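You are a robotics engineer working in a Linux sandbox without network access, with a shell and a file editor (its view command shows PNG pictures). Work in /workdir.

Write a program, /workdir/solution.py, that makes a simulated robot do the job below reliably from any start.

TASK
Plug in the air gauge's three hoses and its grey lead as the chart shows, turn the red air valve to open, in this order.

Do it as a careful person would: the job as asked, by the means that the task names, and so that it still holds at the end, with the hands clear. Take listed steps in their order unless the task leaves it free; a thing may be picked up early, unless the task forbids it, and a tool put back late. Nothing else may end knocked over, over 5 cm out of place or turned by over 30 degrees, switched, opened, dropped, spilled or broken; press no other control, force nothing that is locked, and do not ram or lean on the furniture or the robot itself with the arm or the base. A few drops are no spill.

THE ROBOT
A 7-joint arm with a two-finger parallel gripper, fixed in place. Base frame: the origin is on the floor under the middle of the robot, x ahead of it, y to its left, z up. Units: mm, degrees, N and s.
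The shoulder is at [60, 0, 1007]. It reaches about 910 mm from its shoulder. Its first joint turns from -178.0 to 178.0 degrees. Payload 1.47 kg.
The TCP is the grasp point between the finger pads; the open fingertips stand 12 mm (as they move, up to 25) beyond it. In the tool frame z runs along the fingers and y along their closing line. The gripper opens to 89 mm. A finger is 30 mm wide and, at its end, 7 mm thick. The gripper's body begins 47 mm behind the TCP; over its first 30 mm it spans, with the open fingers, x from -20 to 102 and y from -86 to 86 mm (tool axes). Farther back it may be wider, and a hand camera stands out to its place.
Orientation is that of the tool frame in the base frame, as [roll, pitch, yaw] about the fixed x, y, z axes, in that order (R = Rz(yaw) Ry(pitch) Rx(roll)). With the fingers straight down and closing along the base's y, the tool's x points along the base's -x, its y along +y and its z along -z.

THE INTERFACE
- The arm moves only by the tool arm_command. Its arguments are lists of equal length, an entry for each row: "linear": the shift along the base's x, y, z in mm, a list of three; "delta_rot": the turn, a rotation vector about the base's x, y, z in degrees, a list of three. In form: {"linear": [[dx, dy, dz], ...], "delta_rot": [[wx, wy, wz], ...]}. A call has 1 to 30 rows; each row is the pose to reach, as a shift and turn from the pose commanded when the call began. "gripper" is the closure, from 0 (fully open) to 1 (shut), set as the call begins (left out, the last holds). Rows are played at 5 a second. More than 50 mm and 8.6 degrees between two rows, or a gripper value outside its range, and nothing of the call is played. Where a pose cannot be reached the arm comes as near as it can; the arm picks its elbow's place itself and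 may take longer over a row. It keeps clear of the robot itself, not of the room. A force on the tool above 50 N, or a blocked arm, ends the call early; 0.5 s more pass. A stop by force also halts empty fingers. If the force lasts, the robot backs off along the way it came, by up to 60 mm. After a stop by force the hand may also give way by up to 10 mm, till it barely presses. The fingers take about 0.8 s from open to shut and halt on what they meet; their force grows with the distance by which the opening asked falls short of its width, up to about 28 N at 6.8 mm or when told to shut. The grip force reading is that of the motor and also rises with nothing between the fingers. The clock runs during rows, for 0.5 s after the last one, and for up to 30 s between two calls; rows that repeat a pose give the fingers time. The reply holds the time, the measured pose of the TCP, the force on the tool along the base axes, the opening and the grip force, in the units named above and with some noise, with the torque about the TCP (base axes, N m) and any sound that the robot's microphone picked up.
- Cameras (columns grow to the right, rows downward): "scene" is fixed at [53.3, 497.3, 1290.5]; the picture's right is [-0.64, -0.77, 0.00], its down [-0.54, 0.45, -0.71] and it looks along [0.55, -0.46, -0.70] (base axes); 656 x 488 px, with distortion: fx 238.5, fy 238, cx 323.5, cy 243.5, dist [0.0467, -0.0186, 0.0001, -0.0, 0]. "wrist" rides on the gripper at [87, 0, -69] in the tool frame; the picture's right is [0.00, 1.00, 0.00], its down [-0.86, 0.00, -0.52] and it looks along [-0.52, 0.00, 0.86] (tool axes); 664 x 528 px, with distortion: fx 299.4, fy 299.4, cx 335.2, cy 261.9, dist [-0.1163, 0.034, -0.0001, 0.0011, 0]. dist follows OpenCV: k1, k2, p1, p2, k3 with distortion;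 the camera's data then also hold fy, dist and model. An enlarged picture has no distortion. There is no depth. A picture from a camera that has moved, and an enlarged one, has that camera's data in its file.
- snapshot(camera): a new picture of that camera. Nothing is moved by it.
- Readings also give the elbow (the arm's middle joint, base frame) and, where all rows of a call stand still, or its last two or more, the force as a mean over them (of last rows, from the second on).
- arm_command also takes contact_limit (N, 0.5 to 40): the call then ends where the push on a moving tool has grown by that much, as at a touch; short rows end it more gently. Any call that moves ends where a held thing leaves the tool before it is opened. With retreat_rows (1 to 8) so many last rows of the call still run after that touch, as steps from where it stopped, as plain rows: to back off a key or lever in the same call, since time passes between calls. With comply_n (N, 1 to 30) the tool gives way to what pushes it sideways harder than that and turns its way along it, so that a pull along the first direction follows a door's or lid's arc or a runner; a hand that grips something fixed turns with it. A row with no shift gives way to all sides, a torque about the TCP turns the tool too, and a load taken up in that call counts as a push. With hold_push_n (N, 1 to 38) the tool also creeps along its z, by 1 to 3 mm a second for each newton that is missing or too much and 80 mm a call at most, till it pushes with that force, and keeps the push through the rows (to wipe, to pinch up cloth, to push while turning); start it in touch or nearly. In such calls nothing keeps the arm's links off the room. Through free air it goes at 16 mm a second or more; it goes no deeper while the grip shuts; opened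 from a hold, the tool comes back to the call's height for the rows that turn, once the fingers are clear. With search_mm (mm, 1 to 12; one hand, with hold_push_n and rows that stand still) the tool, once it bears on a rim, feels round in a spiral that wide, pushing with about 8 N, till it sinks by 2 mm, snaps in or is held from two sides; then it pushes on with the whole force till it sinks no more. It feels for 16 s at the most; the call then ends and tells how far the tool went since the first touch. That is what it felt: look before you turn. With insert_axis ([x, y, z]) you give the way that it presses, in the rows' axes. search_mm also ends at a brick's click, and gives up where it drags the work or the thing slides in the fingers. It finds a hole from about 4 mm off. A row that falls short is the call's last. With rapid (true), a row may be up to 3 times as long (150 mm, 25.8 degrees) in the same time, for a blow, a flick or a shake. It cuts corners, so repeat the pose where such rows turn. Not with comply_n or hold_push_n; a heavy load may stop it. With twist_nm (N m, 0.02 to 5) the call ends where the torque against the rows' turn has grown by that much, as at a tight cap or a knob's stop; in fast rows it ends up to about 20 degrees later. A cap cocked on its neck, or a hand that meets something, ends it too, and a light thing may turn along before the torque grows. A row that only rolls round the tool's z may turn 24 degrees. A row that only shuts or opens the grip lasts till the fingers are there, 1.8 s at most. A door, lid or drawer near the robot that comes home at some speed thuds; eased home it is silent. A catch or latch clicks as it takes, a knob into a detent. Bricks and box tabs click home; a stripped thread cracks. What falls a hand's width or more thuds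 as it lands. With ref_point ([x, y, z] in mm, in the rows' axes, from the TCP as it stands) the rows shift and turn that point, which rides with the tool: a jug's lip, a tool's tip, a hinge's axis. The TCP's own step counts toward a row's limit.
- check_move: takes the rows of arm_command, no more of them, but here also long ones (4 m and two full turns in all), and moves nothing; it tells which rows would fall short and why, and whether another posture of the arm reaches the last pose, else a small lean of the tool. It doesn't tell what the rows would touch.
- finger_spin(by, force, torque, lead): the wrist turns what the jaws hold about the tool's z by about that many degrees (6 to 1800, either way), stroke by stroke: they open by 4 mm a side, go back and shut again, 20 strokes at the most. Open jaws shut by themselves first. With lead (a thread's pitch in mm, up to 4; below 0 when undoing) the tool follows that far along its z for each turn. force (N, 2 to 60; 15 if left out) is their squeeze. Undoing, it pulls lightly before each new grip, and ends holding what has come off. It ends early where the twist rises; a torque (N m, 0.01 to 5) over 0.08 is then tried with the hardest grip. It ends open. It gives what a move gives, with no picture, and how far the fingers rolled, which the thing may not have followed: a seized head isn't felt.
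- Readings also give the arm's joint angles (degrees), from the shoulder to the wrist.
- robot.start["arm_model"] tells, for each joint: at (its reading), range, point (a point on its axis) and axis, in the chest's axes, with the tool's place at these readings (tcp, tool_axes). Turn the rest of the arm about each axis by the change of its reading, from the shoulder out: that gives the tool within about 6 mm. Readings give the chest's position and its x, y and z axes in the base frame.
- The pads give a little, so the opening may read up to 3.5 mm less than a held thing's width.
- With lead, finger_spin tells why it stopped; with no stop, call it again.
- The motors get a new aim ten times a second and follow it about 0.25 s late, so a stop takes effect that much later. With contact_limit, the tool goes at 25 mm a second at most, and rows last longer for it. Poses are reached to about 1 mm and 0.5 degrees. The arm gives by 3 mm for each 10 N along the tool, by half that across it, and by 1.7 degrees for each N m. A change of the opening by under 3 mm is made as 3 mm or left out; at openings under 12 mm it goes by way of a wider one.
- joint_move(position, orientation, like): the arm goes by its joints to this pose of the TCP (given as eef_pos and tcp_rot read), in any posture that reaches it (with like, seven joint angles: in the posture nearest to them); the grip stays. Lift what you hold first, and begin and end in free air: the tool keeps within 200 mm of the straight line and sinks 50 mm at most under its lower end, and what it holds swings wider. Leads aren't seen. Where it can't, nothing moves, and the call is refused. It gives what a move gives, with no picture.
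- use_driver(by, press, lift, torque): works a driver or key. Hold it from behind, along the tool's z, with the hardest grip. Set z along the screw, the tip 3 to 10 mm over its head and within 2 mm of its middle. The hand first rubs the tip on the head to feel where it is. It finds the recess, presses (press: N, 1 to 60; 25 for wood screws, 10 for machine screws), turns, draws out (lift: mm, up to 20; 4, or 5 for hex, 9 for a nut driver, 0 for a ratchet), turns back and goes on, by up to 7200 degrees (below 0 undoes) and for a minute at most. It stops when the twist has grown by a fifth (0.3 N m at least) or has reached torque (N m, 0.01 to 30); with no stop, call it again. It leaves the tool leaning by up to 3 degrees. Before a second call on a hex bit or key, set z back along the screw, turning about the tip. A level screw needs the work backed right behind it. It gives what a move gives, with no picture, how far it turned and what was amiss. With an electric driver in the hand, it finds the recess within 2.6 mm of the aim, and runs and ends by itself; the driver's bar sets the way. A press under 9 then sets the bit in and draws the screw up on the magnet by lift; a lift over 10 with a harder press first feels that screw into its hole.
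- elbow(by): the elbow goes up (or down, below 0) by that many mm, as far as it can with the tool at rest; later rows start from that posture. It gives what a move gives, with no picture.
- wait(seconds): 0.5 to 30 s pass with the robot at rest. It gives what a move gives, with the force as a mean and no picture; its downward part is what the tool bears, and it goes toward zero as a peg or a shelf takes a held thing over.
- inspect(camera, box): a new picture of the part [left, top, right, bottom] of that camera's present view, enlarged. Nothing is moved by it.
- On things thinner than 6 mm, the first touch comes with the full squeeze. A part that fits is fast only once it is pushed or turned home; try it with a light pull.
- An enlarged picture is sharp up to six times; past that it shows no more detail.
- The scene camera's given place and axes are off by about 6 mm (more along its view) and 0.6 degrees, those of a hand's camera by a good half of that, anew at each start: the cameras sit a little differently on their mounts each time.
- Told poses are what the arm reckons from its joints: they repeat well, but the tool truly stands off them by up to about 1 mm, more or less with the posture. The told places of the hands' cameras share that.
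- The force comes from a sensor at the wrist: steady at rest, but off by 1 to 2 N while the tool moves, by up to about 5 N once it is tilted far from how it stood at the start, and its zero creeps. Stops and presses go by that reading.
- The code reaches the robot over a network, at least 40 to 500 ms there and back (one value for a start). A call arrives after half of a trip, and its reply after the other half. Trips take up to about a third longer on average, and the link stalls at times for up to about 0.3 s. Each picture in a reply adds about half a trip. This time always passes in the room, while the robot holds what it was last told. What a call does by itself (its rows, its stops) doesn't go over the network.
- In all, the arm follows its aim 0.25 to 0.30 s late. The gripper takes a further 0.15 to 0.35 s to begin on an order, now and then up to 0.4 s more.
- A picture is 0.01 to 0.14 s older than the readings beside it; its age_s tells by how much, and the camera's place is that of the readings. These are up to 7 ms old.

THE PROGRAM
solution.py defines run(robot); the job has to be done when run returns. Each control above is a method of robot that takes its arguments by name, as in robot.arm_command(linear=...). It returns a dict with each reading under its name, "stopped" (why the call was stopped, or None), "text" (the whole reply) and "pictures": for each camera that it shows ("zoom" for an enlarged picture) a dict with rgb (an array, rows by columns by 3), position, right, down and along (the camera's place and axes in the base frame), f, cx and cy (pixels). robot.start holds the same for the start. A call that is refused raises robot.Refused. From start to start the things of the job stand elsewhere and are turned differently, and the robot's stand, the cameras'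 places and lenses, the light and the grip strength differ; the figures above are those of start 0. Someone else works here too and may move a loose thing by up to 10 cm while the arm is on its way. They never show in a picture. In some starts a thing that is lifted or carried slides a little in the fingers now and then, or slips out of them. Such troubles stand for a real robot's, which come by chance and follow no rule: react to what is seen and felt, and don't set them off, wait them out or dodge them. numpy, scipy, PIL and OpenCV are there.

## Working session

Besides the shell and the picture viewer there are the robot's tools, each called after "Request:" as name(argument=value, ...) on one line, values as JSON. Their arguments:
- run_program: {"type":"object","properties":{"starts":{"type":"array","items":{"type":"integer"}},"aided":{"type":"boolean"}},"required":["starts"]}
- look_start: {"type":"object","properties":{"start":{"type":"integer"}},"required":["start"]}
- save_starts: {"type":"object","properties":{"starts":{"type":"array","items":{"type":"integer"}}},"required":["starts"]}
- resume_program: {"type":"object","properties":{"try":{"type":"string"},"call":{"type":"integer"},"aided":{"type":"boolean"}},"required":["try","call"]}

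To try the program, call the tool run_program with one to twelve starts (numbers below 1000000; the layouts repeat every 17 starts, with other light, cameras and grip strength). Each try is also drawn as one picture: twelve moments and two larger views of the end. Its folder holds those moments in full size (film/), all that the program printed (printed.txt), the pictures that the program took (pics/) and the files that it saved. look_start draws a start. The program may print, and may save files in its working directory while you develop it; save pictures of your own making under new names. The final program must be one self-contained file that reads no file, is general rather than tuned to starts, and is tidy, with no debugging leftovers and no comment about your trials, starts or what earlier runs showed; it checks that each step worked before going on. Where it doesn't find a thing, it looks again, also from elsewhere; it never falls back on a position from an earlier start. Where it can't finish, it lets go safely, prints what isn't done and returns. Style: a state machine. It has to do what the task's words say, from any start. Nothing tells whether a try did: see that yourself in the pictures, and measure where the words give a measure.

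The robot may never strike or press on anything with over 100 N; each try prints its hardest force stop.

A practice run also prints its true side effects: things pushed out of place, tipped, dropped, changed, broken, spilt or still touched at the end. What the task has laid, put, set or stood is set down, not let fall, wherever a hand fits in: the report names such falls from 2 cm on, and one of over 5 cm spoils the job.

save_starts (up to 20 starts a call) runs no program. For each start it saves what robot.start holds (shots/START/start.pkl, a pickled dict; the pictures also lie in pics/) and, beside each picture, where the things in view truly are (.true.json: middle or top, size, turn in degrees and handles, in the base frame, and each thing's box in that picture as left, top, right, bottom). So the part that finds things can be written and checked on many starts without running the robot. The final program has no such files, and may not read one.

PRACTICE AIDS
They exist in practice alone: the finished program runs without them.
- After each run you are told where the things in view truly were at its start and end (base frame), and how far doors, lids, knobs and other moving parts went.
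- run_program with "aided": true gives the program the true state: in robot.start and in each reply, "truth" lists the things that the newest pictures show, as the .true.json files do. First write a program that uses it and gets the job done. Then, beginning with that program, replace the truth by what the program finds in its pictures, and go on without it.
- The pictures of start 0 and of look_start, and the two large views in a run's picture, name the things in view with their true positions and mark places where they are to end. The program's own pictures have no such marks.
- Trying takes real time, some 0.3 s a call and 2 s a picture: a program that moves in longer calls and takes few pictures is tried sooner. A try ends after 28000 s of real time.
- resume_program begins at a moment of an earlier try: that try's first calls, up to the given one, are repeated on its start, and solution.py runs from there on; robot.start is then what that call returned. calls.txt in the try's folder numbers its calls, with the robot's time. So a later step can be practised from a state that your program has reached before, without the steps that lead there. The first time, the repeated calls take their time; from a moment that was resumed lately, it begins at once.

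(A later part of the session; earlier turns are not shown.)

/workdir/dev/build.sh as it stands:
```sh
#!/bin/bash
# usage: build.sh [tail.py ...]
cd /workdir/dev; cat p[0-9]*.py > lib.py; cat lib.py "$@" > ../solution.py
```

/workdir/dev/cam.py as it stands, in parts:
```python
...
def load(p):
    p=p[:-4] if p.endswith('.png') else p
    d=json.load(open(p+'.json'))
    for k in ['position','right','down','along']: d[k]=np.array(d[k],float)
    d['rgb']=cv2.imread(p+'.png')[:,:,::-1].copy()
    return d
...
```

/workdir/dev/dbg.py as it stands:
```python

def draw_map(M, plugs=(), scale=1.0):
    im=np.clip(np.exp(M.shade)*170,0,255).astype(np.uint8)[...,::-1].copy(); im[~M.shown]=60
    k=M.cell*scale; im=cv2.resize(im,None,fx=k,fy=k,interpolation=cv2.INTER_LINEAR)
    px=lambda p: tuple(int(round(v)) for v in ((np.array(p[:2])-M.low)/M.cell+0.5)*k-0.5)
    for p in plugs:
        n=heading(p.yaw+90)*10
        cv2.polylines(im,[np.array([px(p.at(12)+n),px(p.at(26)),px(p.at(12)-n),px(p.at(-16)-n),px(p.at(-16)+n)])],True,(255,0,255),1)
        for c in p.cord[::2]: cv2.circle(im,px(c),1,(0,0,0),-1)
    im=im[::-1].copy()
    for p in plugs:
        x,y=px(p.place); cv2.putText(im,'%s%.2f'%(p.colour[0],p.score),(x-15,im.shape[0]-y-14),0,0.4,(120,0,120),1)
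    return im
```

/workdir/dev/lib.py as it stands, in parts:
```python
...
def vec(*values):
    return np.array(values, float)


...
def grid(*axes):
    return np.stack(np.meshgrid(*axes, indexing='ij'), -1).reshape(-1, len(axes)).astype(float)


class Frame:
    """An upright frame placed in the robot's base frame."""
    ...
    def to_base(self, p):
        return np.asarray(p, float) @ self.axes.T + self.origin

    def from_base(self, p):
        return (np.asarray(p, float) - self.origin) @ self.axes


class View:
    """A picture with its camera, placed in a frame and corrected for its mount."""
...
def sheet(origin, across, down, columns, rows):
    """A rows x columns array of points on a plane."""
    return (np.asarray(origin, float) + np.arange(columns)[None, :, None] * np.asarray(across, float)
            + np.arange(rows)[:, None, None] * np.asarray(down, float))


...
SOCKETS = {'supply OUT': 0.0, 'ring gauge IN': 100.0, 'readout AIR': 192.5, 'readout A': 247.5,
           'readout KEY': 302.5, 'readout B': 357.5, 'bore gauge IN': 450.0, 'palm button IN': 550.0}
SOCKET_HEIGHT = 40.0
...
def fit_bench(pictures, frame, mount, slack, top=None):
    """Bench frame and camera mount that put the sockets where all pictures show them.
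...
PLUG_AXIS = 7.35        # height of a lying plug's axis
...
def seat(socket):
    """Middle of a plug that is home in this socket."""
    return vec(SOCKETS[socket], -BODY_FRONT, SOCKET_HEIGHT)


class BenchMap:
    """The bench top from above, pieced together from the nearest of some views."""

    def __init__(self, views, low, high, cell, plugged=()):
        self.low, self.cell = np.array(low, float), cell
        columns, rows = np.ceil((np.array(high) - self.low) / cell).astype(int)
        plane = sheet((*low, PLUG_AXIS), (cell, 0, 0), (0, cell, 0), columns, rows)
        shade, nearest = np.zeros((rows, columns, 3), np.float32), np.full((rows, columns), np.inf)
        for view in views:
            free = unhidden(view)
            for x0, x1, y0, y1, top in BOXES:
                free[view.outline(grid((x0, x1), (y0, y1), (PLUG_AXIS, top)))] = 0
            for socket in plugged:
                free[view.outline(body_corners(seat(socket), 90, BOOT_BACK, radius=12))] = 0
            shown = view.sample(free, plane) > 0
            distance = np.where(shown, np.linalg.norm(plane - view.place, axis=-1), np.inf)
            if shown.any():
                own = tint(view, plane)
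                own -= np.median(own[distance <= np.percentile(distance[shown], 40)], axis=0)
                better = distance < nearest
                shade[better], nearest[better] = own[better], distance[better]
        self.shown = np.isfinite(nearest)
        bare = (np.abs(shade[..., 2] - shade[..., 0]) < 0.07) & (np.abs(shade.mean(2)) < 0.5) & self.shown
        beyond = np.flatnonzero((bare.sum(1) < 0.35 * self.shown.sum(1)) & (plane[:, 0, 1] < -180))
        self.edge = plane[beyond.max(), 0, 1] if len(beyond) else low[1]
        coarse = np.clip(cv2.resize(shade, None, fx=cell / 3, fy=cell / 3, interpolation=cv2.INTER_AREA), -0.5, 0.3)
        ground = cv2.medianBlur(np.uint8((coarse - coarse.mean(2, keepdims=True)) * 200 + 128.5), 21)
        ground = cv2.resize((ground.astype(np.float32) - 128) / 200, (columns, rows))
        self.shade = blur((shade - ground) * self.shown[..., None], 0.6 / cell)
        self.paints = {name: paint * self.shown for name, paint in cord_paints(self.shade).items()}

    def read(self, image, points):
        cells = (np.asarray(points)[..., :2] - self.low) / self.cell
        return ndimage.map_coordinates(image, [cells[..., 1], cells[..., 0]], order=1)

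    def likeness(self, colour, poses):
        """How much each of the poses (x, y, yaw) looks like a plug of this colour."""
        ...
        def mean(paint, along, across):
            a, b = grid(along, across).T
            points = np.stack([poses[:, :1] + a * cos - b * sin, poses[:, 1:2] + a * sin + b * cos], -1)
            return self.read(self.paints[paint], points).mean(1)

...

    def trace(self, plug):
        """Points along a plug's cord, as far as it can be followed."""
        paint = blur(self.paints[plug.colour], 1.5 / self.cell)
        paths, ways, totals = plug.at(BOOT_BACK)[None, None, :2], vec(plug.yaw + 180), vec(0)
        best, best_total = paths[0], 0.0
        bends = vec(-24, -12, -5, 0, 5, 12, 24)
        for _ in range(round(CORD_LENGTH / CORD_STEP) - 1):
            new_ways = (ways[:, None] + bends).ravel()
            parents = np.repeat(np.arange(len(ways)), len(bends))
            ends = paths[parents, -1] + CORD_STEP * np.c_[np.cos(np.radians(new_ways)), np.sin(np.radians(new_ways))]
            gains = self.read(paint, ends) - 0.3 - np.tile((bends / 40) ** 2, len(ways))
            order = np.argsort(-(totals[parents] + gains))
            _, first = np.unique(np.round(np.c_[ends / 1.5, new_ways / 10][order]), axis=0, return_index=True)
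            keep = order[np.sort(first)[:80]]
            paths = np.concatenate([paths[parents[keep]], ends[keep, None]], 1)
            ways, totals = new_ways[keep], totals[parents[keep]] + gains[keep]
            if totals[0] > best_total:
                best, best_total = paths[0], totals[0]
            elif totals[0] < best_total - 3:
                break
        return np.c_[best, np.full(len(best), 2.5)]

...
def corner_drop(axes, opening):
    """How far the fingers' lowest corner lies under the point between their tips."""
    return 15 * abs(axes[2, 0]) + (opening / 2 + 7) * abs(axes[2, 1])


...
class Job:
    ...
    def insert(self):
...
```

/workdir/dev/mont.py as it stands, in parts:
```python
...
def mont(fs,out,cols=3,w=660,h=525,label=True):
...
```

View /tmp/m.png

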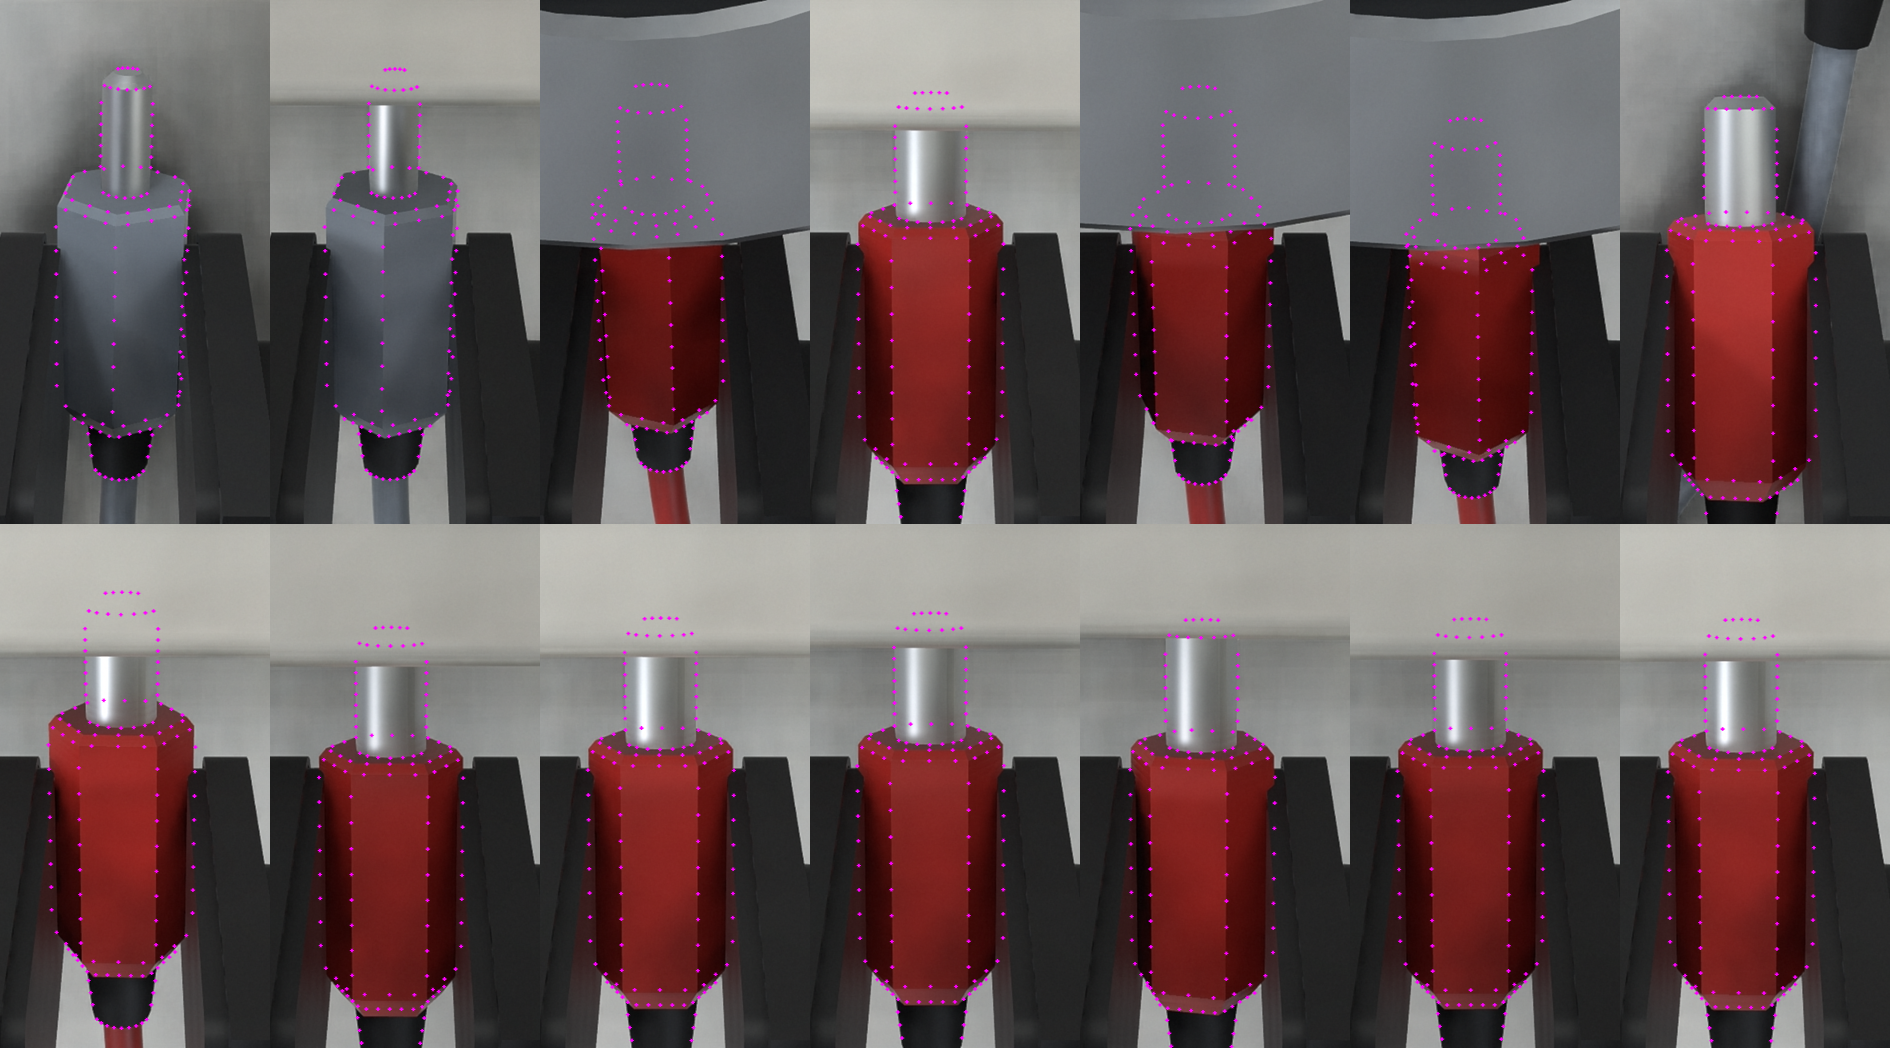

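```bash
cd /workdir; cat > dev/t_ba.py <<'E'
import sys; sys.path.insert(0,'/workdir/dev')
from lib import *
import pickle,json,glob,cam,os
F=json.load(open('/workdir/dev/frames.json'))
def sets():
    for d in sorted(glob.glob('/workdir/runs/013*')):
        Z=sorted(glob.glob(d+'/pics/*.png'),key=lambda f:int(os.path.basename(f).split('_')[0]))[2:9]
        D=pickle.load(open(d+'/data.pkl','rb')); yield d,[cam.load(z) for z in Z],Frame(*D[0]['frame'])
    for d in sorted(glob.glob('/workdir/runs/011*')):
        D=pickle.load(open(d+'/data.pkl','rb')); yield d,[p for k,p,*_ in D['pics'] if k=='survey'],Frame(*D['frame'])
for d,pics,f in sets():
    i=int(d.split('start')[1]); h,o=F[str(i%17)]; T=Frame([*o,740],h-90); m=np.zeros(6)
    P=np.array([[0,0,0],[550,0,0]])
    for slack,top in ((30,None),(6,None),(5,740)):
        f,m,n=fit_bench(pics,f,m,slack,top)
        if slack<30: print(d[-10:],top,n,np.round(T.from_base(f.to_base(P))-P,1).tolist(),np.round(m,2))
E
python3 dev/t_ba.py; grep -h -A1 "stopped\|contact" runs/013_start7/log.txt | head -3; for s in 1 3 6 7; do python3 - <<E
import pickle,sys; sys.path.insert(0,'dev')
from lib import *
D=pickle.load(open('runs/013_start$s/data.pkl','rb'))
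L=[round(i['frame'][0][2]+i['tip'][2]-corner_drop(i['axes'],28),1) for i in D if i['state']=='pick' and i['held'] is not None]
print($s,[float(x) for x in L[:14]])
E
done
```

```text
013_start1 None 23 [[0.4, -0.1, 1.5], [0.4, 0.7, 1.5]] [ 1.79  0.38  3.6  -0.05 -0.19 -0.17]
013_start1 740 23 [[0.4, 0.1, 0.1], [0.4, 1.3, 0.1]] [ 1.7  -0.07  4.94 -0.08 -0.16 -0.2 ]
013_start3 None 23 [[1.9, 0.5, -0.7], [1.9, -1.0, -0.7]] [-1.11 -2.12 -4.27  0.39  0.02  0.09]
013_start3 740 23 [[1.8, 0.4, -0.0], [1.8, -1.3, -0.0]] [-1.06 -1.89 -4.93  0.4   0.    0.1 ]
013_start6 None 25 [[0.2, -1.5, -0.7], [0.2, -1.0, -0.7]] [-3.78 -1.96 -1.44  0.16 -0.2   0.23]
013_start6 740 25 [[0.2, -1.5, -0.0], [0.2, -1.3, -0.0]] [-3.71 -1.79 -2.03  0.16 -0.22  0.24]
013_start7 None 24 [[-1.8, -2.7, 1.2], [-1.8, -0.8, 1.2]] [-1.18 -0.2   2.6   0.17  0.2  -0.15]
013_start7 740 24 [[-1.8, -2.6, 0.1], [-1.8, -0.3, 0.1]] [-1.29 -0.54  3.73  0.17  0.23 -0.18]
011_start3 None 32 [[1.7, 0.2, 0.1], [1.7, -1.0, 0.1]] [-0.76 -2.54 -4.98  0.27 -0.05  0.04]
011_start3 740 32 [[1.7, 0.3, 0.0], [1.7, -0.9, 0.0]] [-0.79 -2.57 -4.89  0.26 -0.04  0.04]
011_start6 None 29 [[0.2, -1.4, -0.4], [0.2, -1.5, -0.4]] [-3.97 -1.89 -1.84  0.16 -0.12  0.26]
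011_start6 740 29 [[0.2, -1.5, -0.0], [0.2, -1.7, -0.0]] [-3.91 -1.8  -2.19  0.16 -0.14  0.26]
011_start7 None 31 [[-1.6, -2.6, 0.4], [-1.6, -1.1, 0.4]] [-1.59 -0.34  3.35  0.21  0.27 -0.08]
011_start7 740 31 [[-1.6, -2.4, 0.0], [-1.6, -0.8, 0.0]] [-1.62 -0.46  3.74  0.2   0.28 -0.08]
011_start8 None 28 [[-1.1, -0.1, -1.2], [-1.1, -0.6, -1.2]] [-2.07 -0.94 -1.93  0.06 -0.08 -0.18]
011_start8 740 28 [[-1.2, -0.7, -0.1], [-1.2, -1.3, -0.1]] [-1.98 -0.6  -3.02  0.09 -0.11 -0.18]
  #28 t60 [332.7 -46.8 4.8] [-1.9 8.8 13.0] F [-0.4 -0.1 0.6] w 28.2  J [26 -41 18 95] stopped in row 12: the force on the tool changed by as much as was asked; the commanded pose now lies on the row's line, as far along as the tool got
  #29 t62 [332.6 -46.7 5.0] [-1.9 8.8 13.1] F [-0.3 0.1 0.7] w 15.7  J [26 -41 18 95] 
--
1 [739.6, 740.1, 740.2, 741.6, 740.2, 740.2, 740.1, 740.3, 740.1, 740.1, 740.3, 740.1, 740.3, 740.0]
3 [741.7, 740.2, 740.2, 740.4, 740.3, 740.1, 740.4, 740.3, 740.3, 740.2, 740.4, 740.5, 740.1, 740.1]
6 [740.2, 745.1, 740.3, 740.3, 740.0, 744.3, 740.2, 740.3, 740.3, 740.2, 740.1, 740.3, 740.4, 740.5]
7 [739.2, 739.9, 740.2, 739.9, 740.0, 739.9, 739.9, 739.9, 739.8, 740.1, 739.0, 739.8]
```

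```bash
cd /workdir && awk '/#750 /,/#778 /' runs/013_start6/log.txt | cut -c1-330; echo; awk '/#318 /,/#341 /' runs/013_start7/log.txt | cut -c1-250
```

```text
  #750 t1263 [358.1 -118.2 26.1] [81.5 8.9 0.1] F [-0.0 0.1 0.4] w 28.0  J [7 3 29 -32] 
  #751 t1265 [358.7 -118.9 26.3] [82.0 8.9 0.1] F [0.1 0.4 -0.0] w 28.0  J [7 3 29 -32] 
  #752 t1266 [358.7 -118.9 26.3] [82.0 8.9 0.1] F [-0.0 0.3 0.0] w 28.0  J [7 3 29 -32] 
  #753 t1269 [359.1 -118.6 3.2] [82.0 8.9 0.1] F [-0.3 -0.3 0.8] w 28.0  J [7 3 26 -32] stopped in row 11: the force on the tool changed by as much as was asked; the commanded pose now lies on the row's line, as far along as the tool got
  #754 t1271 [359.1 -118.6 3.4] [82.0 8.9 0.1] F [0.1 -0.1 0.5] w 16.4  J [7 3 26 -32] 
   #755 in-hand truth-est (along,left,up) [ 2.  -0.5  0.5] tilt 88 yaw 0
== carry readout B yellow [360 -113] 82 arc 0 [82 9 0] open 28 clutter 0
  #756 t1274 [357.3 -41.1 35.0] [89.8 9.2 -0.1] F [-0.2 -0.1 -0.2] w 16.4 d -9.2 J [10 -1 37 -33] 
   #757 in-hand truth-est (along,left,up) [ 1.4 -0.4 -0.1] tilt 89 yaw 0
== insert
  #758 t1276 [357.4 -41.1 34.9] [89.8 9.2 -0.1] F [-0.2 -0.1 -0.0] w 16.4 d -9.2 J [10 -1 37 -33] 
  #759 t1278 [357.3 -31.0 35.5] [89.9 8.9 0.1] F [-0.1 0.0 0.1] w 16.4 d 0.9 J [10 -1 38 -33] stopped in row 8: the force on the tool changed by as much as was asked; the commanded pose now lies on the row's line, as far along as the tool got
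  #760 t1281 [357.2 -24.5 37.1] [89.6 7.5 1.2] F [-0.7 -6.9 1.9] w 16.4 d 7.5 J [10 -1 42 -32] stopped in row 4: it sank and bears again, or is held from two sides; the commanded pose is now the measured one
  #761 t1282 [357.2 -24.5 37.0] [89.7 7.5 1.2] F [-0.2 -0.6 0.1] w 16.4 d 7.5 J [10 -1 42 -32] 
  #762 t1284 [357.3 -24.5 37.2] [89.7 7.3 1.3] F [-1.7 -6.6 2.6] w 16.4 d 7.5 J [10 -1 43 -32] 
  #763 t1285 [357.3 -24.6 37.3] [89.7 6.9 1.5] F [-3.0 -10.5 3.0] w 16.4 d 7.5 J [10 -1 44 -32] 
  #764 t1286 [357.3 -24.6 37.3] [89.6 6.7 1.5] F [-3.1 -14.1 4.3] w 16.4 d 7.5 J [9 -1 44 -32] 
  #765 t1288 [357.1 -24.5 37.4] [89.5 6.6 1.4] F [-1.4 -14.8 3.1] w 16.4 d 7.6 J [9 -2 44 -31] 
  #766 t1289 [357.1 -24.5 37.7] [89.5 6.2 1.5] F [-2.7 -18.8 3.4] w 16.4 d 7.7 J [9 -2 45 -31] 
  #767 t1290 [357.0 -24.4 37.8] [89.3 6.1 1.4] F [-1.1 -19.7 2.2] w 16.4 d 7.7 J [9 -2 45 -31] 
  #768 t1292 [357.0 -24.4 37.9] [89.3 5.8 1.5] F [-2.4 -23.6 2.5] w 16.4 d 7.8 J [9 -2 46 -31] 
  #769 t1293 [357.0 -24.4 38.0] [89.2 5.6 1.5] F [-2.6 -27.6 3.7] w 16.4 d 7.8 J [9 -2 46 -31] 
  #770 t1294 [356.8 -24.2 37.4] [89.0 6.6 0.9] F [7.9 0.1 -10.0] w 16.4 d 7.9 J [9 -2 44 -30] 
  #771 t1296 [356.9 -24.3 37.3] [89.4 6.9 1.2] F [1.6 -5.0 -2.4] w 16.4 d 7.8 J [9 -2 43 -31] 
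  #772 t1297 [357.0 -24.3 37.3] [89.5 7.1 1.2] F [1.3 -3.4 -1.7] w 16.4 d 7.8 J [10 -2 43 -31] 
  #773 t1298 [357.1 -24.3 37.2] [89.6 7.2 1.2] F [0.9 -2.6 -1.9] w 16.4 d 7.8 J [10 -1 43 -32] 
  #774 t1300 [357.0 -24.3 37.2] [89.5 7.3 1.2] F [1.9 -1.2 -2.2] w 16.4 d 7.7 J [10 -1 43 -32] 
  #775 t1301 [357.1 -24.3 37.1] [89.6 7.4 1.2] F [1.5 -0.7 -2.8] w 16.4 d 7.8 J [10 -1 43 -32] 
  #776 t1302 [357.1 -24.3 37.0] [89.6 7.6 1.2] F [1.4 2.1 -2.3] w 16.4 d 7.7 J [10 -1 42 -32] 
  #777 t1304 [357.2 -24.6 37.0] [89.7 7.7 1.2] F [0.4 2.4 -0.5] w 16.4 d 7.5 J [10 -1 42 -32] 
  #778 t1305 [357.2 -24.9 37.0] [89.7 7.8 1.1] F [1.2 3.8 -1.2] w 16.4 d 7.1 J [10 -1 42 -32] 

  #318 t588 [315.6 -149.9 1.0] [131.3 9.1 0.3] F [0.2 -0.0 0.7] w 28.5  J [-15 27 30 -100] stopped in row 12: the force on the tool changed by as much as was asked; the commanded pose now lies on the row's line, as far along as the tool got
  #319 t591 [315.6 -149.9 1.2] [131.3 9.1 0.3] F [0.1 0.1 0.8] w 16.3  J [-15 27 30 -100] 
   #320 in-hand truth-est (along,left,up) [ 0.4 -0.7 -0.1] tilt 90 yaw 0
== carry readout B yellow [312 -146] 131 arc 0 [131 9 0] open 28 clutter 0
  #321 t594 [357.4 -41.1 34.6] [90.4 9.0 0.0] F [0.4 0.2 -0.4] w 16.6 d -9.2 J [-18 23 34 -50] 
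  #322 t596 [357.6 -41.5 35.9] [89.9 8.9 0.0] F [0.4 0.2 -0.2] w 16.6 d -9.6 J [-18 23 34 -49] 
  #323 t597 [357.3 -40.3 35.3] [89.9 8.9 0.0] F [0.0 0.2 0.0] w 16.3 d -8.4 J [-18 23 34 -49] 
  #324 t598 [357.5 -40.9 35.5] [89.9 9.5 0.0] F [0.0 -0.0 -0.2] w 16.3 d -9.0 J [-18 23 34 -50] 
   #325 in-hand truth-est (along,left,up) [ 1.1 -0.8  0.5] tilt 90 yaw 0
== insert
  #326 t600 [357.5 -40.9 35.5] [89.9 9.4 -0.0] F [0.1 0.1 -0.2] w 16.3 d -9.1 J [-18 23 34 -50] 
  #327 t602 [358.5 -27.0 33.9] [89.8 9.1 0.0] F [0.1 -6.0 0.9] w 16.3 d 4.9 J [-20 24 36 -49] 
  #328 t604 [358.5 -27.0 33.9] [89.8 9.1 0.0] F [0.2 -6.0 0.9] w 16.3 d 4.9 J [-20 24 36 -49] 
  #329 t605 [358.5 -24.0 34.1] [89.7 9.0 0.0] F [1.0 -4.8 -0.7] w 16.3 d 7.8 J [-20 24 36 -49] 
  #330 t607 [358.6 -23.0 33.9] [89.8 9.0 0.2] F [-1.5 -8.4 2.1] w 16.3 d 8.8 J [-20 24 36 -49] 
  #331 t608 [358.8 -22.5 33.9] [89.7 8.7 0.2] F [-1.1 -11.8 1.7] w 16.3 d 9.3 J [-20 24 37 -48] 
  #332 t610 [358.7 -22.1 34.0] [89.6 8.6 0.3] F [-1.6 -13.9 2.6] w 16.3 d 9.8 J [-20 24 37 -48] 
  #333 t611 [358.6 -22.0 34.1] [89.6 8.4 0.3] F [-1.7 -15.5 2.2] w 16.3 d 9.9 J [-20 24 37 -48] 
  #334 t612 [358.5 -21.7 34.3] [89.5 8.1 0.3] F [-0.9 -17.7 1.8] w 16.3 d 10.3 J [-20 23 37 -48] 
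  #335 t614 [358.4 -17.3 34.2] [89.6 8.4 0.1] F [0.8 -12.3 -0.7] w 16.3 d 14.6 J [-20 24 37 -48]  heard: snap
  #336 t615 [358.4 -17.3 34.2] [89.6 8.8 -0.1] F [3.6 -2.3 -4.9] w 16.3 d 14.6 J [-20 24 36 -48] 
  #337 t617 [358.5 -17.3 34.1] [89.7 9.0 -0.0] F [1.3 -3.1 -1.7] w 16.3 d 14.5 J [-19 24 36 -48] 
  #338 t618 [358.6 -17.2 34.0] [89.9 9.2 0.0] F [0.3 -2.6 -1.1] w 16.3 d 14.6 J [-19 24 36 -48] 
  #339 t619 [358.6 -17.2 33.9] [89.9 9.3 0.0] F [0.6 -0.8 -2.2] w 16.3 d 14.6 J [-19 24 36 -48] 
  #340 t621 [358.6 -17.2 33.8] [89.9 9.5 0.0] F [0.4 1.3 -1.4] w 16.3 d 14.6 J [-19 24 36 -49] 
  #341 t622 [358.6 -17.2 33.8] [90.0 9.6 -0.1] F [1.0 4.2 -1.6] w 16.3 d 14.6 J [-19 24 36 -49] 
```

```bash
cd /workdir; python3 - <<'E'
import sys,glob,os,cv2,numpy as np
sys.path.insert(0,'dev'); from mont import mont
Z=sorted(glob.glob('runs/013_start6/pics/*.png'),key=lambda f:int(os.path.basename(f).split('_')[0]))
print(Z[-6:])
mont(Z[-6:],'/tmp/m.png',3,640,510)
E
tail -22 runs/013_start6/log.txt | cut -c1-260
```

```text
['runs/013_start6/pics/1424_wrist.png', 'runs/013_start6/pics/1426_wrist.png', 'runs/013_start6/pics/1428_wrist.png', 'runs/013_start6/pics/1430_wrist.png', 'runs/013_start6/pics/1438_wrist.png', 'runs/013_start6/pics/1440_wrist.png']
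  #1346 t2192 [356.1 -24.2 39.8] [89.7 7.5 0.6] F [-0.3 2.7 -0.1] w 16.1 d 8.0 J [22 -13 43 -24] 
  #1347 t2193 [356.1 -24.3 39.7] [89.7 7.6 0.5] F [0.8 4.7 -1.1] w 16.1 d 7.9 J [22 -13 43 -24] 
  #1348 t2194 [356.2 -24.4 39.8] [89.7 7.4 0.6] F [-1.5 0.3 1.9] w 16.1 d 7.8 J [22 -13 43 -24] 
== let_go
  #1349 t2196 [357.0 -24.6 39.0] [89.7 7.5 0.6] F [-0.5 0.2 0.8] w 28.3 d 7.6 J [22 -13 43 -25] 
  #1350 t2198 [357.3 -25.0 109.6] [89.7 7.5 0.6] F [-0.1 -0.0 -0.0] w 28.3 d 7.2 J [24 -10 52 -26] 
== look
  #1351 t2200 [580.5 -173.5 225.7] [89.8 15.6 0.3] F [0.0 0.1 0.3] w 88.9  J [24 -0 68 -56] 
  #1353 t2203 [269.4 -172.1 225.2] [89.9 15.8 -0.4] F [0.1 0.3 0.4] w 88.9  J [34 23 52 -50] 
  #1355 t2206 [-40.1 -172.6 226.5] [89.8 16.2 -0.1] F [-0.1 0.2 0.2] w 88.9  J [49 38 58 -18] 
   edge -261.25 {}
== choose
== turn_valve
  #1357 t2209 [-0.5 45.7 147.2] [90.4 25.2 0.1] F [-0.2 0.3 0.3] w 39.9  J [44 -33 26 26] 
  #1359 t2212 [0.3 98.6 81.7] [44.9 14.7 0.2] F [0.2 0.6 0.1] w 39.9  J [27 -37 52 73] 
  #1360 t2214 [0.4 98.4 81.8] [44.9 14.7 0.2] F [0.1 0.5 -0.1] w 39.9  J [27 -37 52 73] 
  #1361 t2216 [-0.5 99.3 81.8] [45.1 14.7 0.4] F [-0.8 2.2 0.0] w 10.1  J [27 -37 52 73] 
  #1362 t2221 [-0.0 99.2 81.8] [135.0 15.6 -0.1] F [-0.9 -0.3 0.5] w 10.1  J [53 -36 49 -26] stopped in row 21: the torque grew by the amount asked; the commanded pose is now the measured one
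  #1363 t2224 [-0.0 99.2 81.8] [135.0 15.6 -0.1] F [-0.4 -0.7 0.6] w 39.9  J [53 -36 49 -26] 
  #1364 t2225 [-0.0 97.9 131.2] [135.0 15.6 -0.1] F [-0.5 -0.6 0.3] w 39.9  J [55 -33 54 -27] 
  #1365 t2227 [0.4 46.0 148.2] [90.2 25.2 -0.3] F [-0.5 -0.2 0.1] w 39.9  J [45 -34 26 27] 
  #1367 t2230 [269.9 -173.1 225.7] [90.0 15.8 0.1] F [-0.1 -0.2 0.1] w 88.9  J [36 25 53 -52] 
```

View /tmp/m.png

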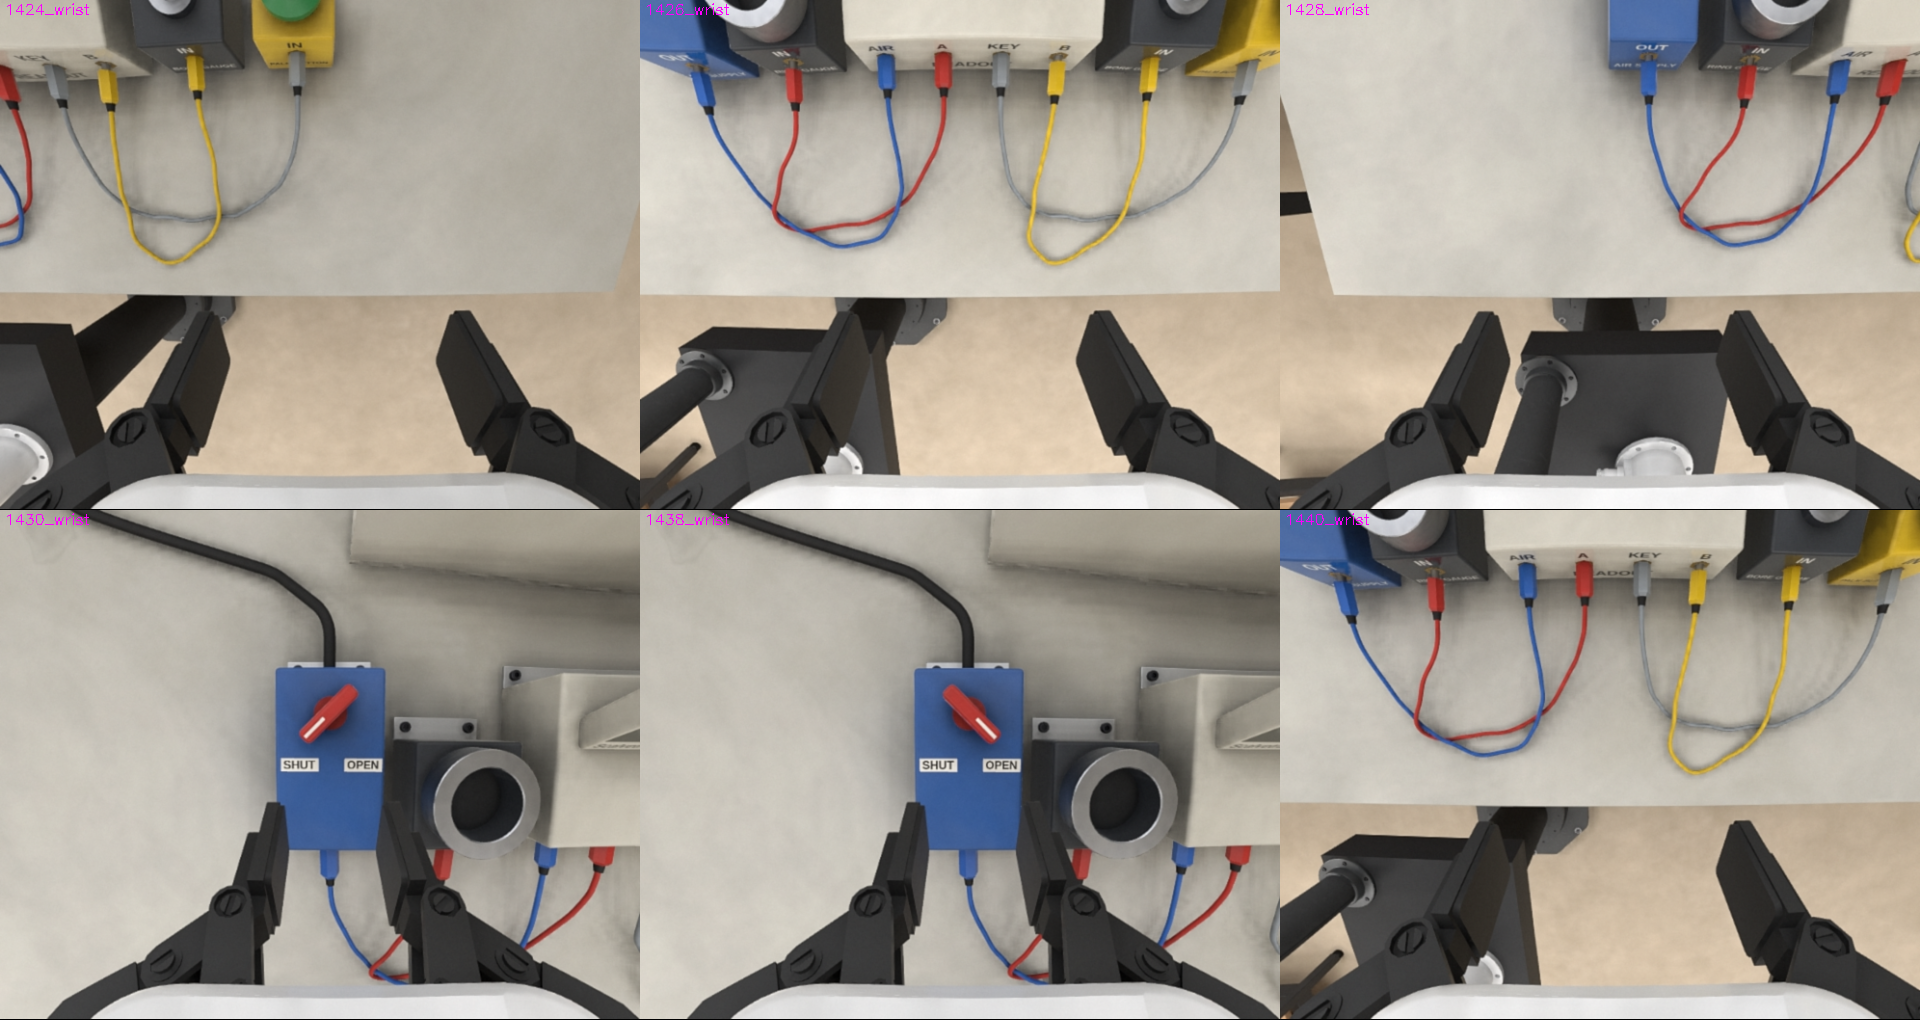

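```bash
cd /workdir && python3 - <<'E'
s=open('dev/p4_plugs.py').read()
s=s.replace('''    """The bench top from above, pieced together from the nearest of some views."""

    def __init__(self, views, low, high, cell, plugged=()):''','''    """What lies at one level over the bench top, pieced together from the nearest of some views."""

    def __init__(self, views, low, high, cell, plugged=(), level=PLUG_AXIS):''')
s=s.replace("plane = sheet((*low, PLUG_AXIS)","plane = sheet((*low, level)")
s=s.replace("grid((x0, x1), (y0, y1), (PLUG_AXIS, top))","grid((x0, x1), (y0, y1), (level, top))")
s=s.replace('''    def trace(self, plug):''','''    def seat_gap(self, socket, colour):
        """How far a plug of this colour stands out from home in the socket; None if there is none."""
        poses = vec(*seat(socket)[:2], 90) + grid(np.arange(-3, 3.1, 1), np.arange(-16, 4.1, 0.5), (-4, 0, 4))
        scores = self.likeness(colour, poses)
        if scores.max() < 0.3:
            return None
        return seat(socket)[1] - poses[scores > scores.max() - 0.01, 1].mean()

    def trace(self, plug):''')
open('dev/p4_plugs.py','w').write(s)
E
dev/build.sh dbg.py x_full.py
cat > dev/t_seat.py <<'E'
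import sys; sys.path.insert(0,'/workdir/dev')
from lib import *
import pickle,glob,cam,os
W={'supply OUT':'blue','readout AIR':'blue','ring gauge IN':'red','readout A':'red','readout B':'yellow','bore gauge IN':'yellow','readout KEY':'grey','palm button IN':'grey'}
rows=[]
for d in sys.argv[1:]:
    D=pickle.load(open(d+'/data.pkl','rb')); Z=sorted(glob.glob(d+'/pics/*.png'),key=lambda f:int(os.path.basename(f).split('_')[0]))[2:]
    L=[(f,i) for f,i in zip(Z,D) if i['state']=='look']
    for k in range(0,len(L)-2,9):
        i=L[k][1]; fr=Frame(*i['frame']); V=[View(cam.load(f),fr,i['mount']) for f,_ in L[k:k+3]]
        M=BenchMap(V,(-60,-200),(610,0),1.0,level=SOCKET_HEIGHT); T=sum((j['truth'] or [] for _,j in L[k:k+3]),[])
        out=[]
        for s,c in W.items():
            poses = vec(*seat(s)[:2], 90) + grid(np.arange(-3, 3.1, 1), np.arange(-16, 4.1, 0.5), (-4, 0, 4))
            g=M.seat_gap(s,c); t=[fr.from_base(t['centre']) for t in T if 'plug' in t['name'] and c in t['name']]; t=[p for p in t if abs(p[0]-SOCKETS[s])<6 and p[2]>30]
            out.append('%s %.2f/%s'%('  - ' if g is None else '%4.1f'%g,M.likeness(c,poses).max(),'%4.1f'%(-12-t[0][1]) if t else '  - '))
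        print(d[-1],' | '.join(out))
E
python3 dev/t_seat.py runs/013*
```

```text
1   -  0.03/  -  |   -  0.00/  -  |   -  0.00/  -  |   -  0.00/  -  |   -  0.00/  -  |   -  0.01/  -  |   -  0.00/  -  |   -  0.00/  - 
1   -  0.03/  -  |   -  0.00/  -  |   -  0.00/  -  |   -  0.00/  -  |   -  0.00/  -  |   -  0.00/  -  |   -  0.00/  -  |   -  0.00/  - 
1   -  0.03/  -  |   -  0.00/  -  |   -  0.00/  -  |   -  0.00/  -  |   -  0.00/  -  |   -  0.00/  -  |   -  0.00/  -  |   -  0.00/  - 
1   -  0.03/  -  |  0.0 0.97/ 0.2 |   -  0.00/  -  |   -  0.00/  -  |  0.0 0.95/ 0.4 |   -  0.00/  -  |  7.0 0.94/ 7.3 |   -  0.00/  - 
1   -  0.03/  -  |  0.0 0.98/ 0.2 |   -  0.00/  -  |   -  0.00/  -  |  0.2 0.95/ 0.4 |   -  0.00/  -  |  6.9 0.94/ 7.3 |   -  0.00/  - 
1  0.0 0.96/-0.1 | -0.5 0.98/ 0.2 |   -  0.00/  -  |   -  0.00/  -  |  0.0 0.95/ 0.4 |   -  0.00/  -  |  6.8 0.93/ 7.3 |   -  0.00/  - 
1  0.2 0.96/-0.1 |  0.0 0.98/ 0.2 |  0.0 1.00/ 0.0 |   -  0.00/  -  |  0.0 0.95/ 0.4 |   -  0.00/  -  |  6.8 0.94/ 7.3 |   -  0.00/  - 
1  0.2 0.96/-0.1 |  0.0 0.98/ 0.2 |  0.0 0.99/ 0.0 |   -  0.00/  -  |  0.5 0.94/ 0.4 |   -  0.00/  -  |   -  0.00/  -  |   -  0.00/  - 
1  0.0 0.96/-0.1 |  0.0 0.98/ 0.2 |  0.0 0.99/ 0.0 |   -  0.00/  -  |  0.0 0.94/ 0.4 |   -  0.00/  -  |   -  0.00/  -  |  1.0 0.81/ 0.7
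1  0.2 0.96/-0.1 |  0.0 0.97/ 0.2 |  0.0 0.99/ 0.0 |   -  0.00/  -  |  0.2 0.93/ 0.4 |   -  0.00/  -  |   -  0.00/  -  |  0.8 0.79/ 0.7
1  0.2 0.97/-0.1 |  0.0 0.97/ 0.2 |  0.0 1.00/ 0.0 |   -  0.00/  -  |  0.0 0.94/ 0.4 |   -  0.00/  -  |   -  0.00/  -  |  0.8 0.81/ 0.7
1  0.0 0.96/-0.1 |  0.0 0.98/ 0.2 |  0.0 1.00/ 0.0 |   -  0.00/  -  |  0.0 0.94/ 0.4 |   -  0.00/  -  |   -  0.00/  -  |  1.2 0.81/ 0.7
1  0.2 0.96/-0.1 | -0.2 0.97/ 0.2 |  0.0 1.00/ 0.0 |   -  0.00/  -  |  0.0 0.95/ 0.4 |   -  0.00/  -  |   -  0.00/  -  |  0.8 0.78/ 0.7
1  0.0 0.96/-0.1 | -0.2 0.98/ 0.2 |  0.0 0.99/ 0.0 |   -  0.00/  -  | -0.4 0.93/ 0.4 |   -  0.00/  -  |   -  0.00/  -  |  0.8 0.81/ 0.7
3   -  0.01/  -  |   -  0.00/  -  |   -  0.05/  -  |   -  0.06/  -  |   -  0.00/  -  |   -  0.00/  -  |   -  0.01/  -  |   -  0.05/  - 
3   -  0.01/  -  |   -  0.00/  -  |   -  0.00/  -  |   -  0.00/  -  |   -  0.00/  -  |   -  0.00/  -  |   -  0.00/  -  |   -  0.05/  - 
3   -  0.01/  -  |   -  0.00/  -  |   -  0.00/  -  |   -  0.00/  -  |   -  0.00/  -  |   -  0.00/  -  | -0.2 0.90/-0.3 |   -  0.00/  - 
3   -  0.01/  -  |   -  0.00/  -  |   -  0.00/  -  |   -  0.00/  -  |  5.5 0.98/ 5.2 |   -  0.00/  -  | -0.2 0.85/-0.3 |   -  0.00/  - 
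3   -  0.01/  -  |   -  0.00/  -  |   -  0.00/  -  |   -  0.00/  -  |  5.5 0.98/ 5.2 |   -  0.00/  -  | -0.4 0.87/-0.3 |   -  0.00/  - 
3   -  0.01/  -  |   -  0.00/  -  |  5.5 0.98/ 6.6 |   -  0.00/  -  |  5.5 0.98/ 5.2 |   -  0.00/  -  | -0.2 0.87/-0.3 |   -  0.00/  - 
3  0.0 0.98/ 0.6 |   -  0.00/  -  |  6.2 0.97/ 6.6 |   -  0.00/  -  |  5.5 0.98/ 5.2 |   -  0.00/  -  | -0.4 0.86/-0.3 |   -  0.00/  - 
3 -0.2 0.97/ 0.6 |   -  0.00/  -  |  6.0 0.97/ 6.6 |   -  0.00/  -  |  5.8 0.98/ 5.2 | -0.8 0.97/-0.7 | -0.4 0.86/-0.3 |   -  0.00/  - 
3 -0.2 0.97/ 0.6 |   -  0.00/  -  |  6.2 0.96/ 6.6 |   -  0.00/  -  |  5.5 0.98/ 5.2 | -0.5 0.99/-0.7 | -0.3 0.84/-0.3 |   -  0.00/  - 
3  0.0 0.97/ 0.6 |   -  0.00/  -  |  6.2 0.98/ 6.6 |   -  0.00/  -  |  5.5 0.98/ 5.2 | -0.6 0.97/-0.7 | -0.2 0.83/-0.3 |   -  0.00/  - 
3  0.0 0.97/ 0.6 |   -  0.00/  -  |  6.2 0.97/ 6.6 |   -  0.00/  -  |  5.5 0.97/ 5.2 | -0.5 0.97/-0.7 | -0.1 0.81/-0.3 | -0.4 0.79/-1.0
3 -0.5 0.97/ 0.6 |   -  0.00/  -  |  6.0 0.97/ 6.6 |   -  0.00/  -  |  5.5 0.98/ 5.2 | -1.0 0.97/-0.7 | -0.2 0.82/-0.3 | -0.5 0.82/-1.0
3  0.0 0.97/ 0.6 |   -  0.00/  -  |  6.2 0.98/ 6.6 |   -  0.00/  -  |  5.5 0.97/ 5.2 | -0.5 0.98/-0.7 | -0.2 0.82/-0.3 | -0.5 0.81/-1.0
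3  0.0 0.97/ 0.6 |   -  0.00/  -  |  6.0 0.98/ 6.6 |   -  0.00/  -  |  5.5 0.98/ 5.2 | -0.5 0.97/-0.7 |  0.3 0.81/-0.3 | -0.2 0.81/-1.0
6   -  0.07/  -  |   -  0.05/  -  |   -  0.00/  -  |   -  0.00/  -  |   -  0.01/  -  |   -  0.05/  -  |   -  0.02/  -  |   -  0.05/  - 
6   -  0.02/  -  |   -  0.00/  -  |   -  0.00/  -  |   -  0.00/  -  |   -  0.00/  -  |   -  0.00/  -  |   -  0.00/  -  |   -  0.05/  - 
6   -  0.01/  -  |  0.0 0.99/-1.3 |   -  0.00/  -  |   -  0.00/  -  |  7.0 0.94/ 5.8 |   -  0.00/  -  |   -  0.00/  -  |   -  0.05/  - 
6   -  0.02/  -  |  0.0 0.97/-1.3 |   -  0.00/  -  |   -  0.00/  -  |   -  0.00/  -  |   -  0.00/  -  |  0.8 0.95/-1.2 |   -  0.00/  - 
6   -  0.02/  -  |  0.1 0.97/-1.3 |   -  0.00/  -  |   -  0.00/  -  |   -  0.00/  -  |   -  0.00/  -  |  0.2 0.95/-1.2 |   -  0.00/  - 
6   -  0.02/  -  |  0.0 0.98/-1.3 |   -  0.00/  -  |  0.0 0.98/-1.3 |   -  0.00/  -  |   -  0.00/  -  |  0.4 0.97/-1.2 |   -  0.00/  - 
6   -  0.01/  -  |  0.0 0.97/-1.3 |  7.2 0.96/ 6.6 |  0.5 0.97/-1.3 |   -  0.00/  -  |   -  0.00/  -  |  0.5 0.96/-1.2 |   -  0.00/  - 
6  6.2 0.92/ 5.5 |  0.0 0.97/-1.3 |  7.2 0.97/ 6.6 |  0.5 0.98/-1.3 |   -  0.00/  -  |   -  0.00/  -  |  0.8 0.97/-1.2 |   -  0.00/  - 
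6  6.0 0.92/ 5.5 |  0.0 0.97/-1.3 |  7.0 0.98/ 6.6 |  0.0 0.97/-1.3 |   -  0.00/  -  |  0.5 0.99/-1.1 |  0.4 0.95/-1.2 |   -  0.00/  - 
6  6.0 0.92/ 5.5 |  0.0 0.98/-1.3 |  7.0 0.97/ 6.6 |  0.5 0.98/-1.3 |   -  0.00/  -  |  0.0 0.98/-1.1 |  0.5 0.95/-1.2 |   -  0.00/  - 
6  6.0 0.90/ 5.5 |  0.0 0.97/-1.3 |  7.2 0.97/ 6.6 |  0.0 0.98/-1.3 |   -  0.00/  -  |  0.0 0.98/-1.1 |  0.8 0.96/-1.2 |  0.8 0.85/-0.0
6  6.0 0.90/ 5.5 |  0.0 0.97/-1.3 |  7.2 0.97/ 6.6 |  0.0 0.98/-1.3 |   -  0.00/  -  |  0.5 0.99/-1.1 |  0.5 0.97/-1.2 |  1.0 0.85/-0.0
6  6.0 0.90/ 5.5 |  0.0 0.97/-1.3 |  7.2 0.97/ 6.6 |  0.0 0.97/-1.3 |   -  0.00/  -  |  0.5 0.99/-1.1 |  0.2 0.96/-1.2 |  0.8 0.82/-0.0
7   -  0.02/  -  |   -  0.00/  -  |   -  0.06/  -  |   -  0.05/  -  |   -  0.00/  -  |   -  0.00/  -  |   -  0.02/  -  |   -  0.05/  - 
7   -  0.02/  -  |   -  0.00/  -  |   -  0.00/  -  |   -  0.00/  -  |   -  0.00/  -  |   -  0.00/  -  |  0.2 0.93/-1.6 |   -  0.00/  - 
7   -  0.03/  -  |  0.0 0.96/-1.3 |   -  0.00/  -  |   -  0.00/  -  |   -  0.00/  -  |   -  0.00/  -  |  0.2 0.95/-1.6 |   -  0.00/  - 
7   -  0.03/  -  |  0.0 0.96/-1.3 | -0.2 0.99/-2.3 |  0.0 0.98/-1.8 |   -  0.00/  -  |   -  0.00/  -  |  0.4 0.95/-1.6 |   -  0.00/  - 
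7 -0.5 0.97/-2.0 |  0.0 0.96/-1.3 | -0.2 0.99/-2.3 | -0.1 0.97/-1.8 | -0.5 0.97/-1.4 |  0.5 0.99/-1.1 |  0.3 0.95/-1.6 |   -  0.00/  - 
```

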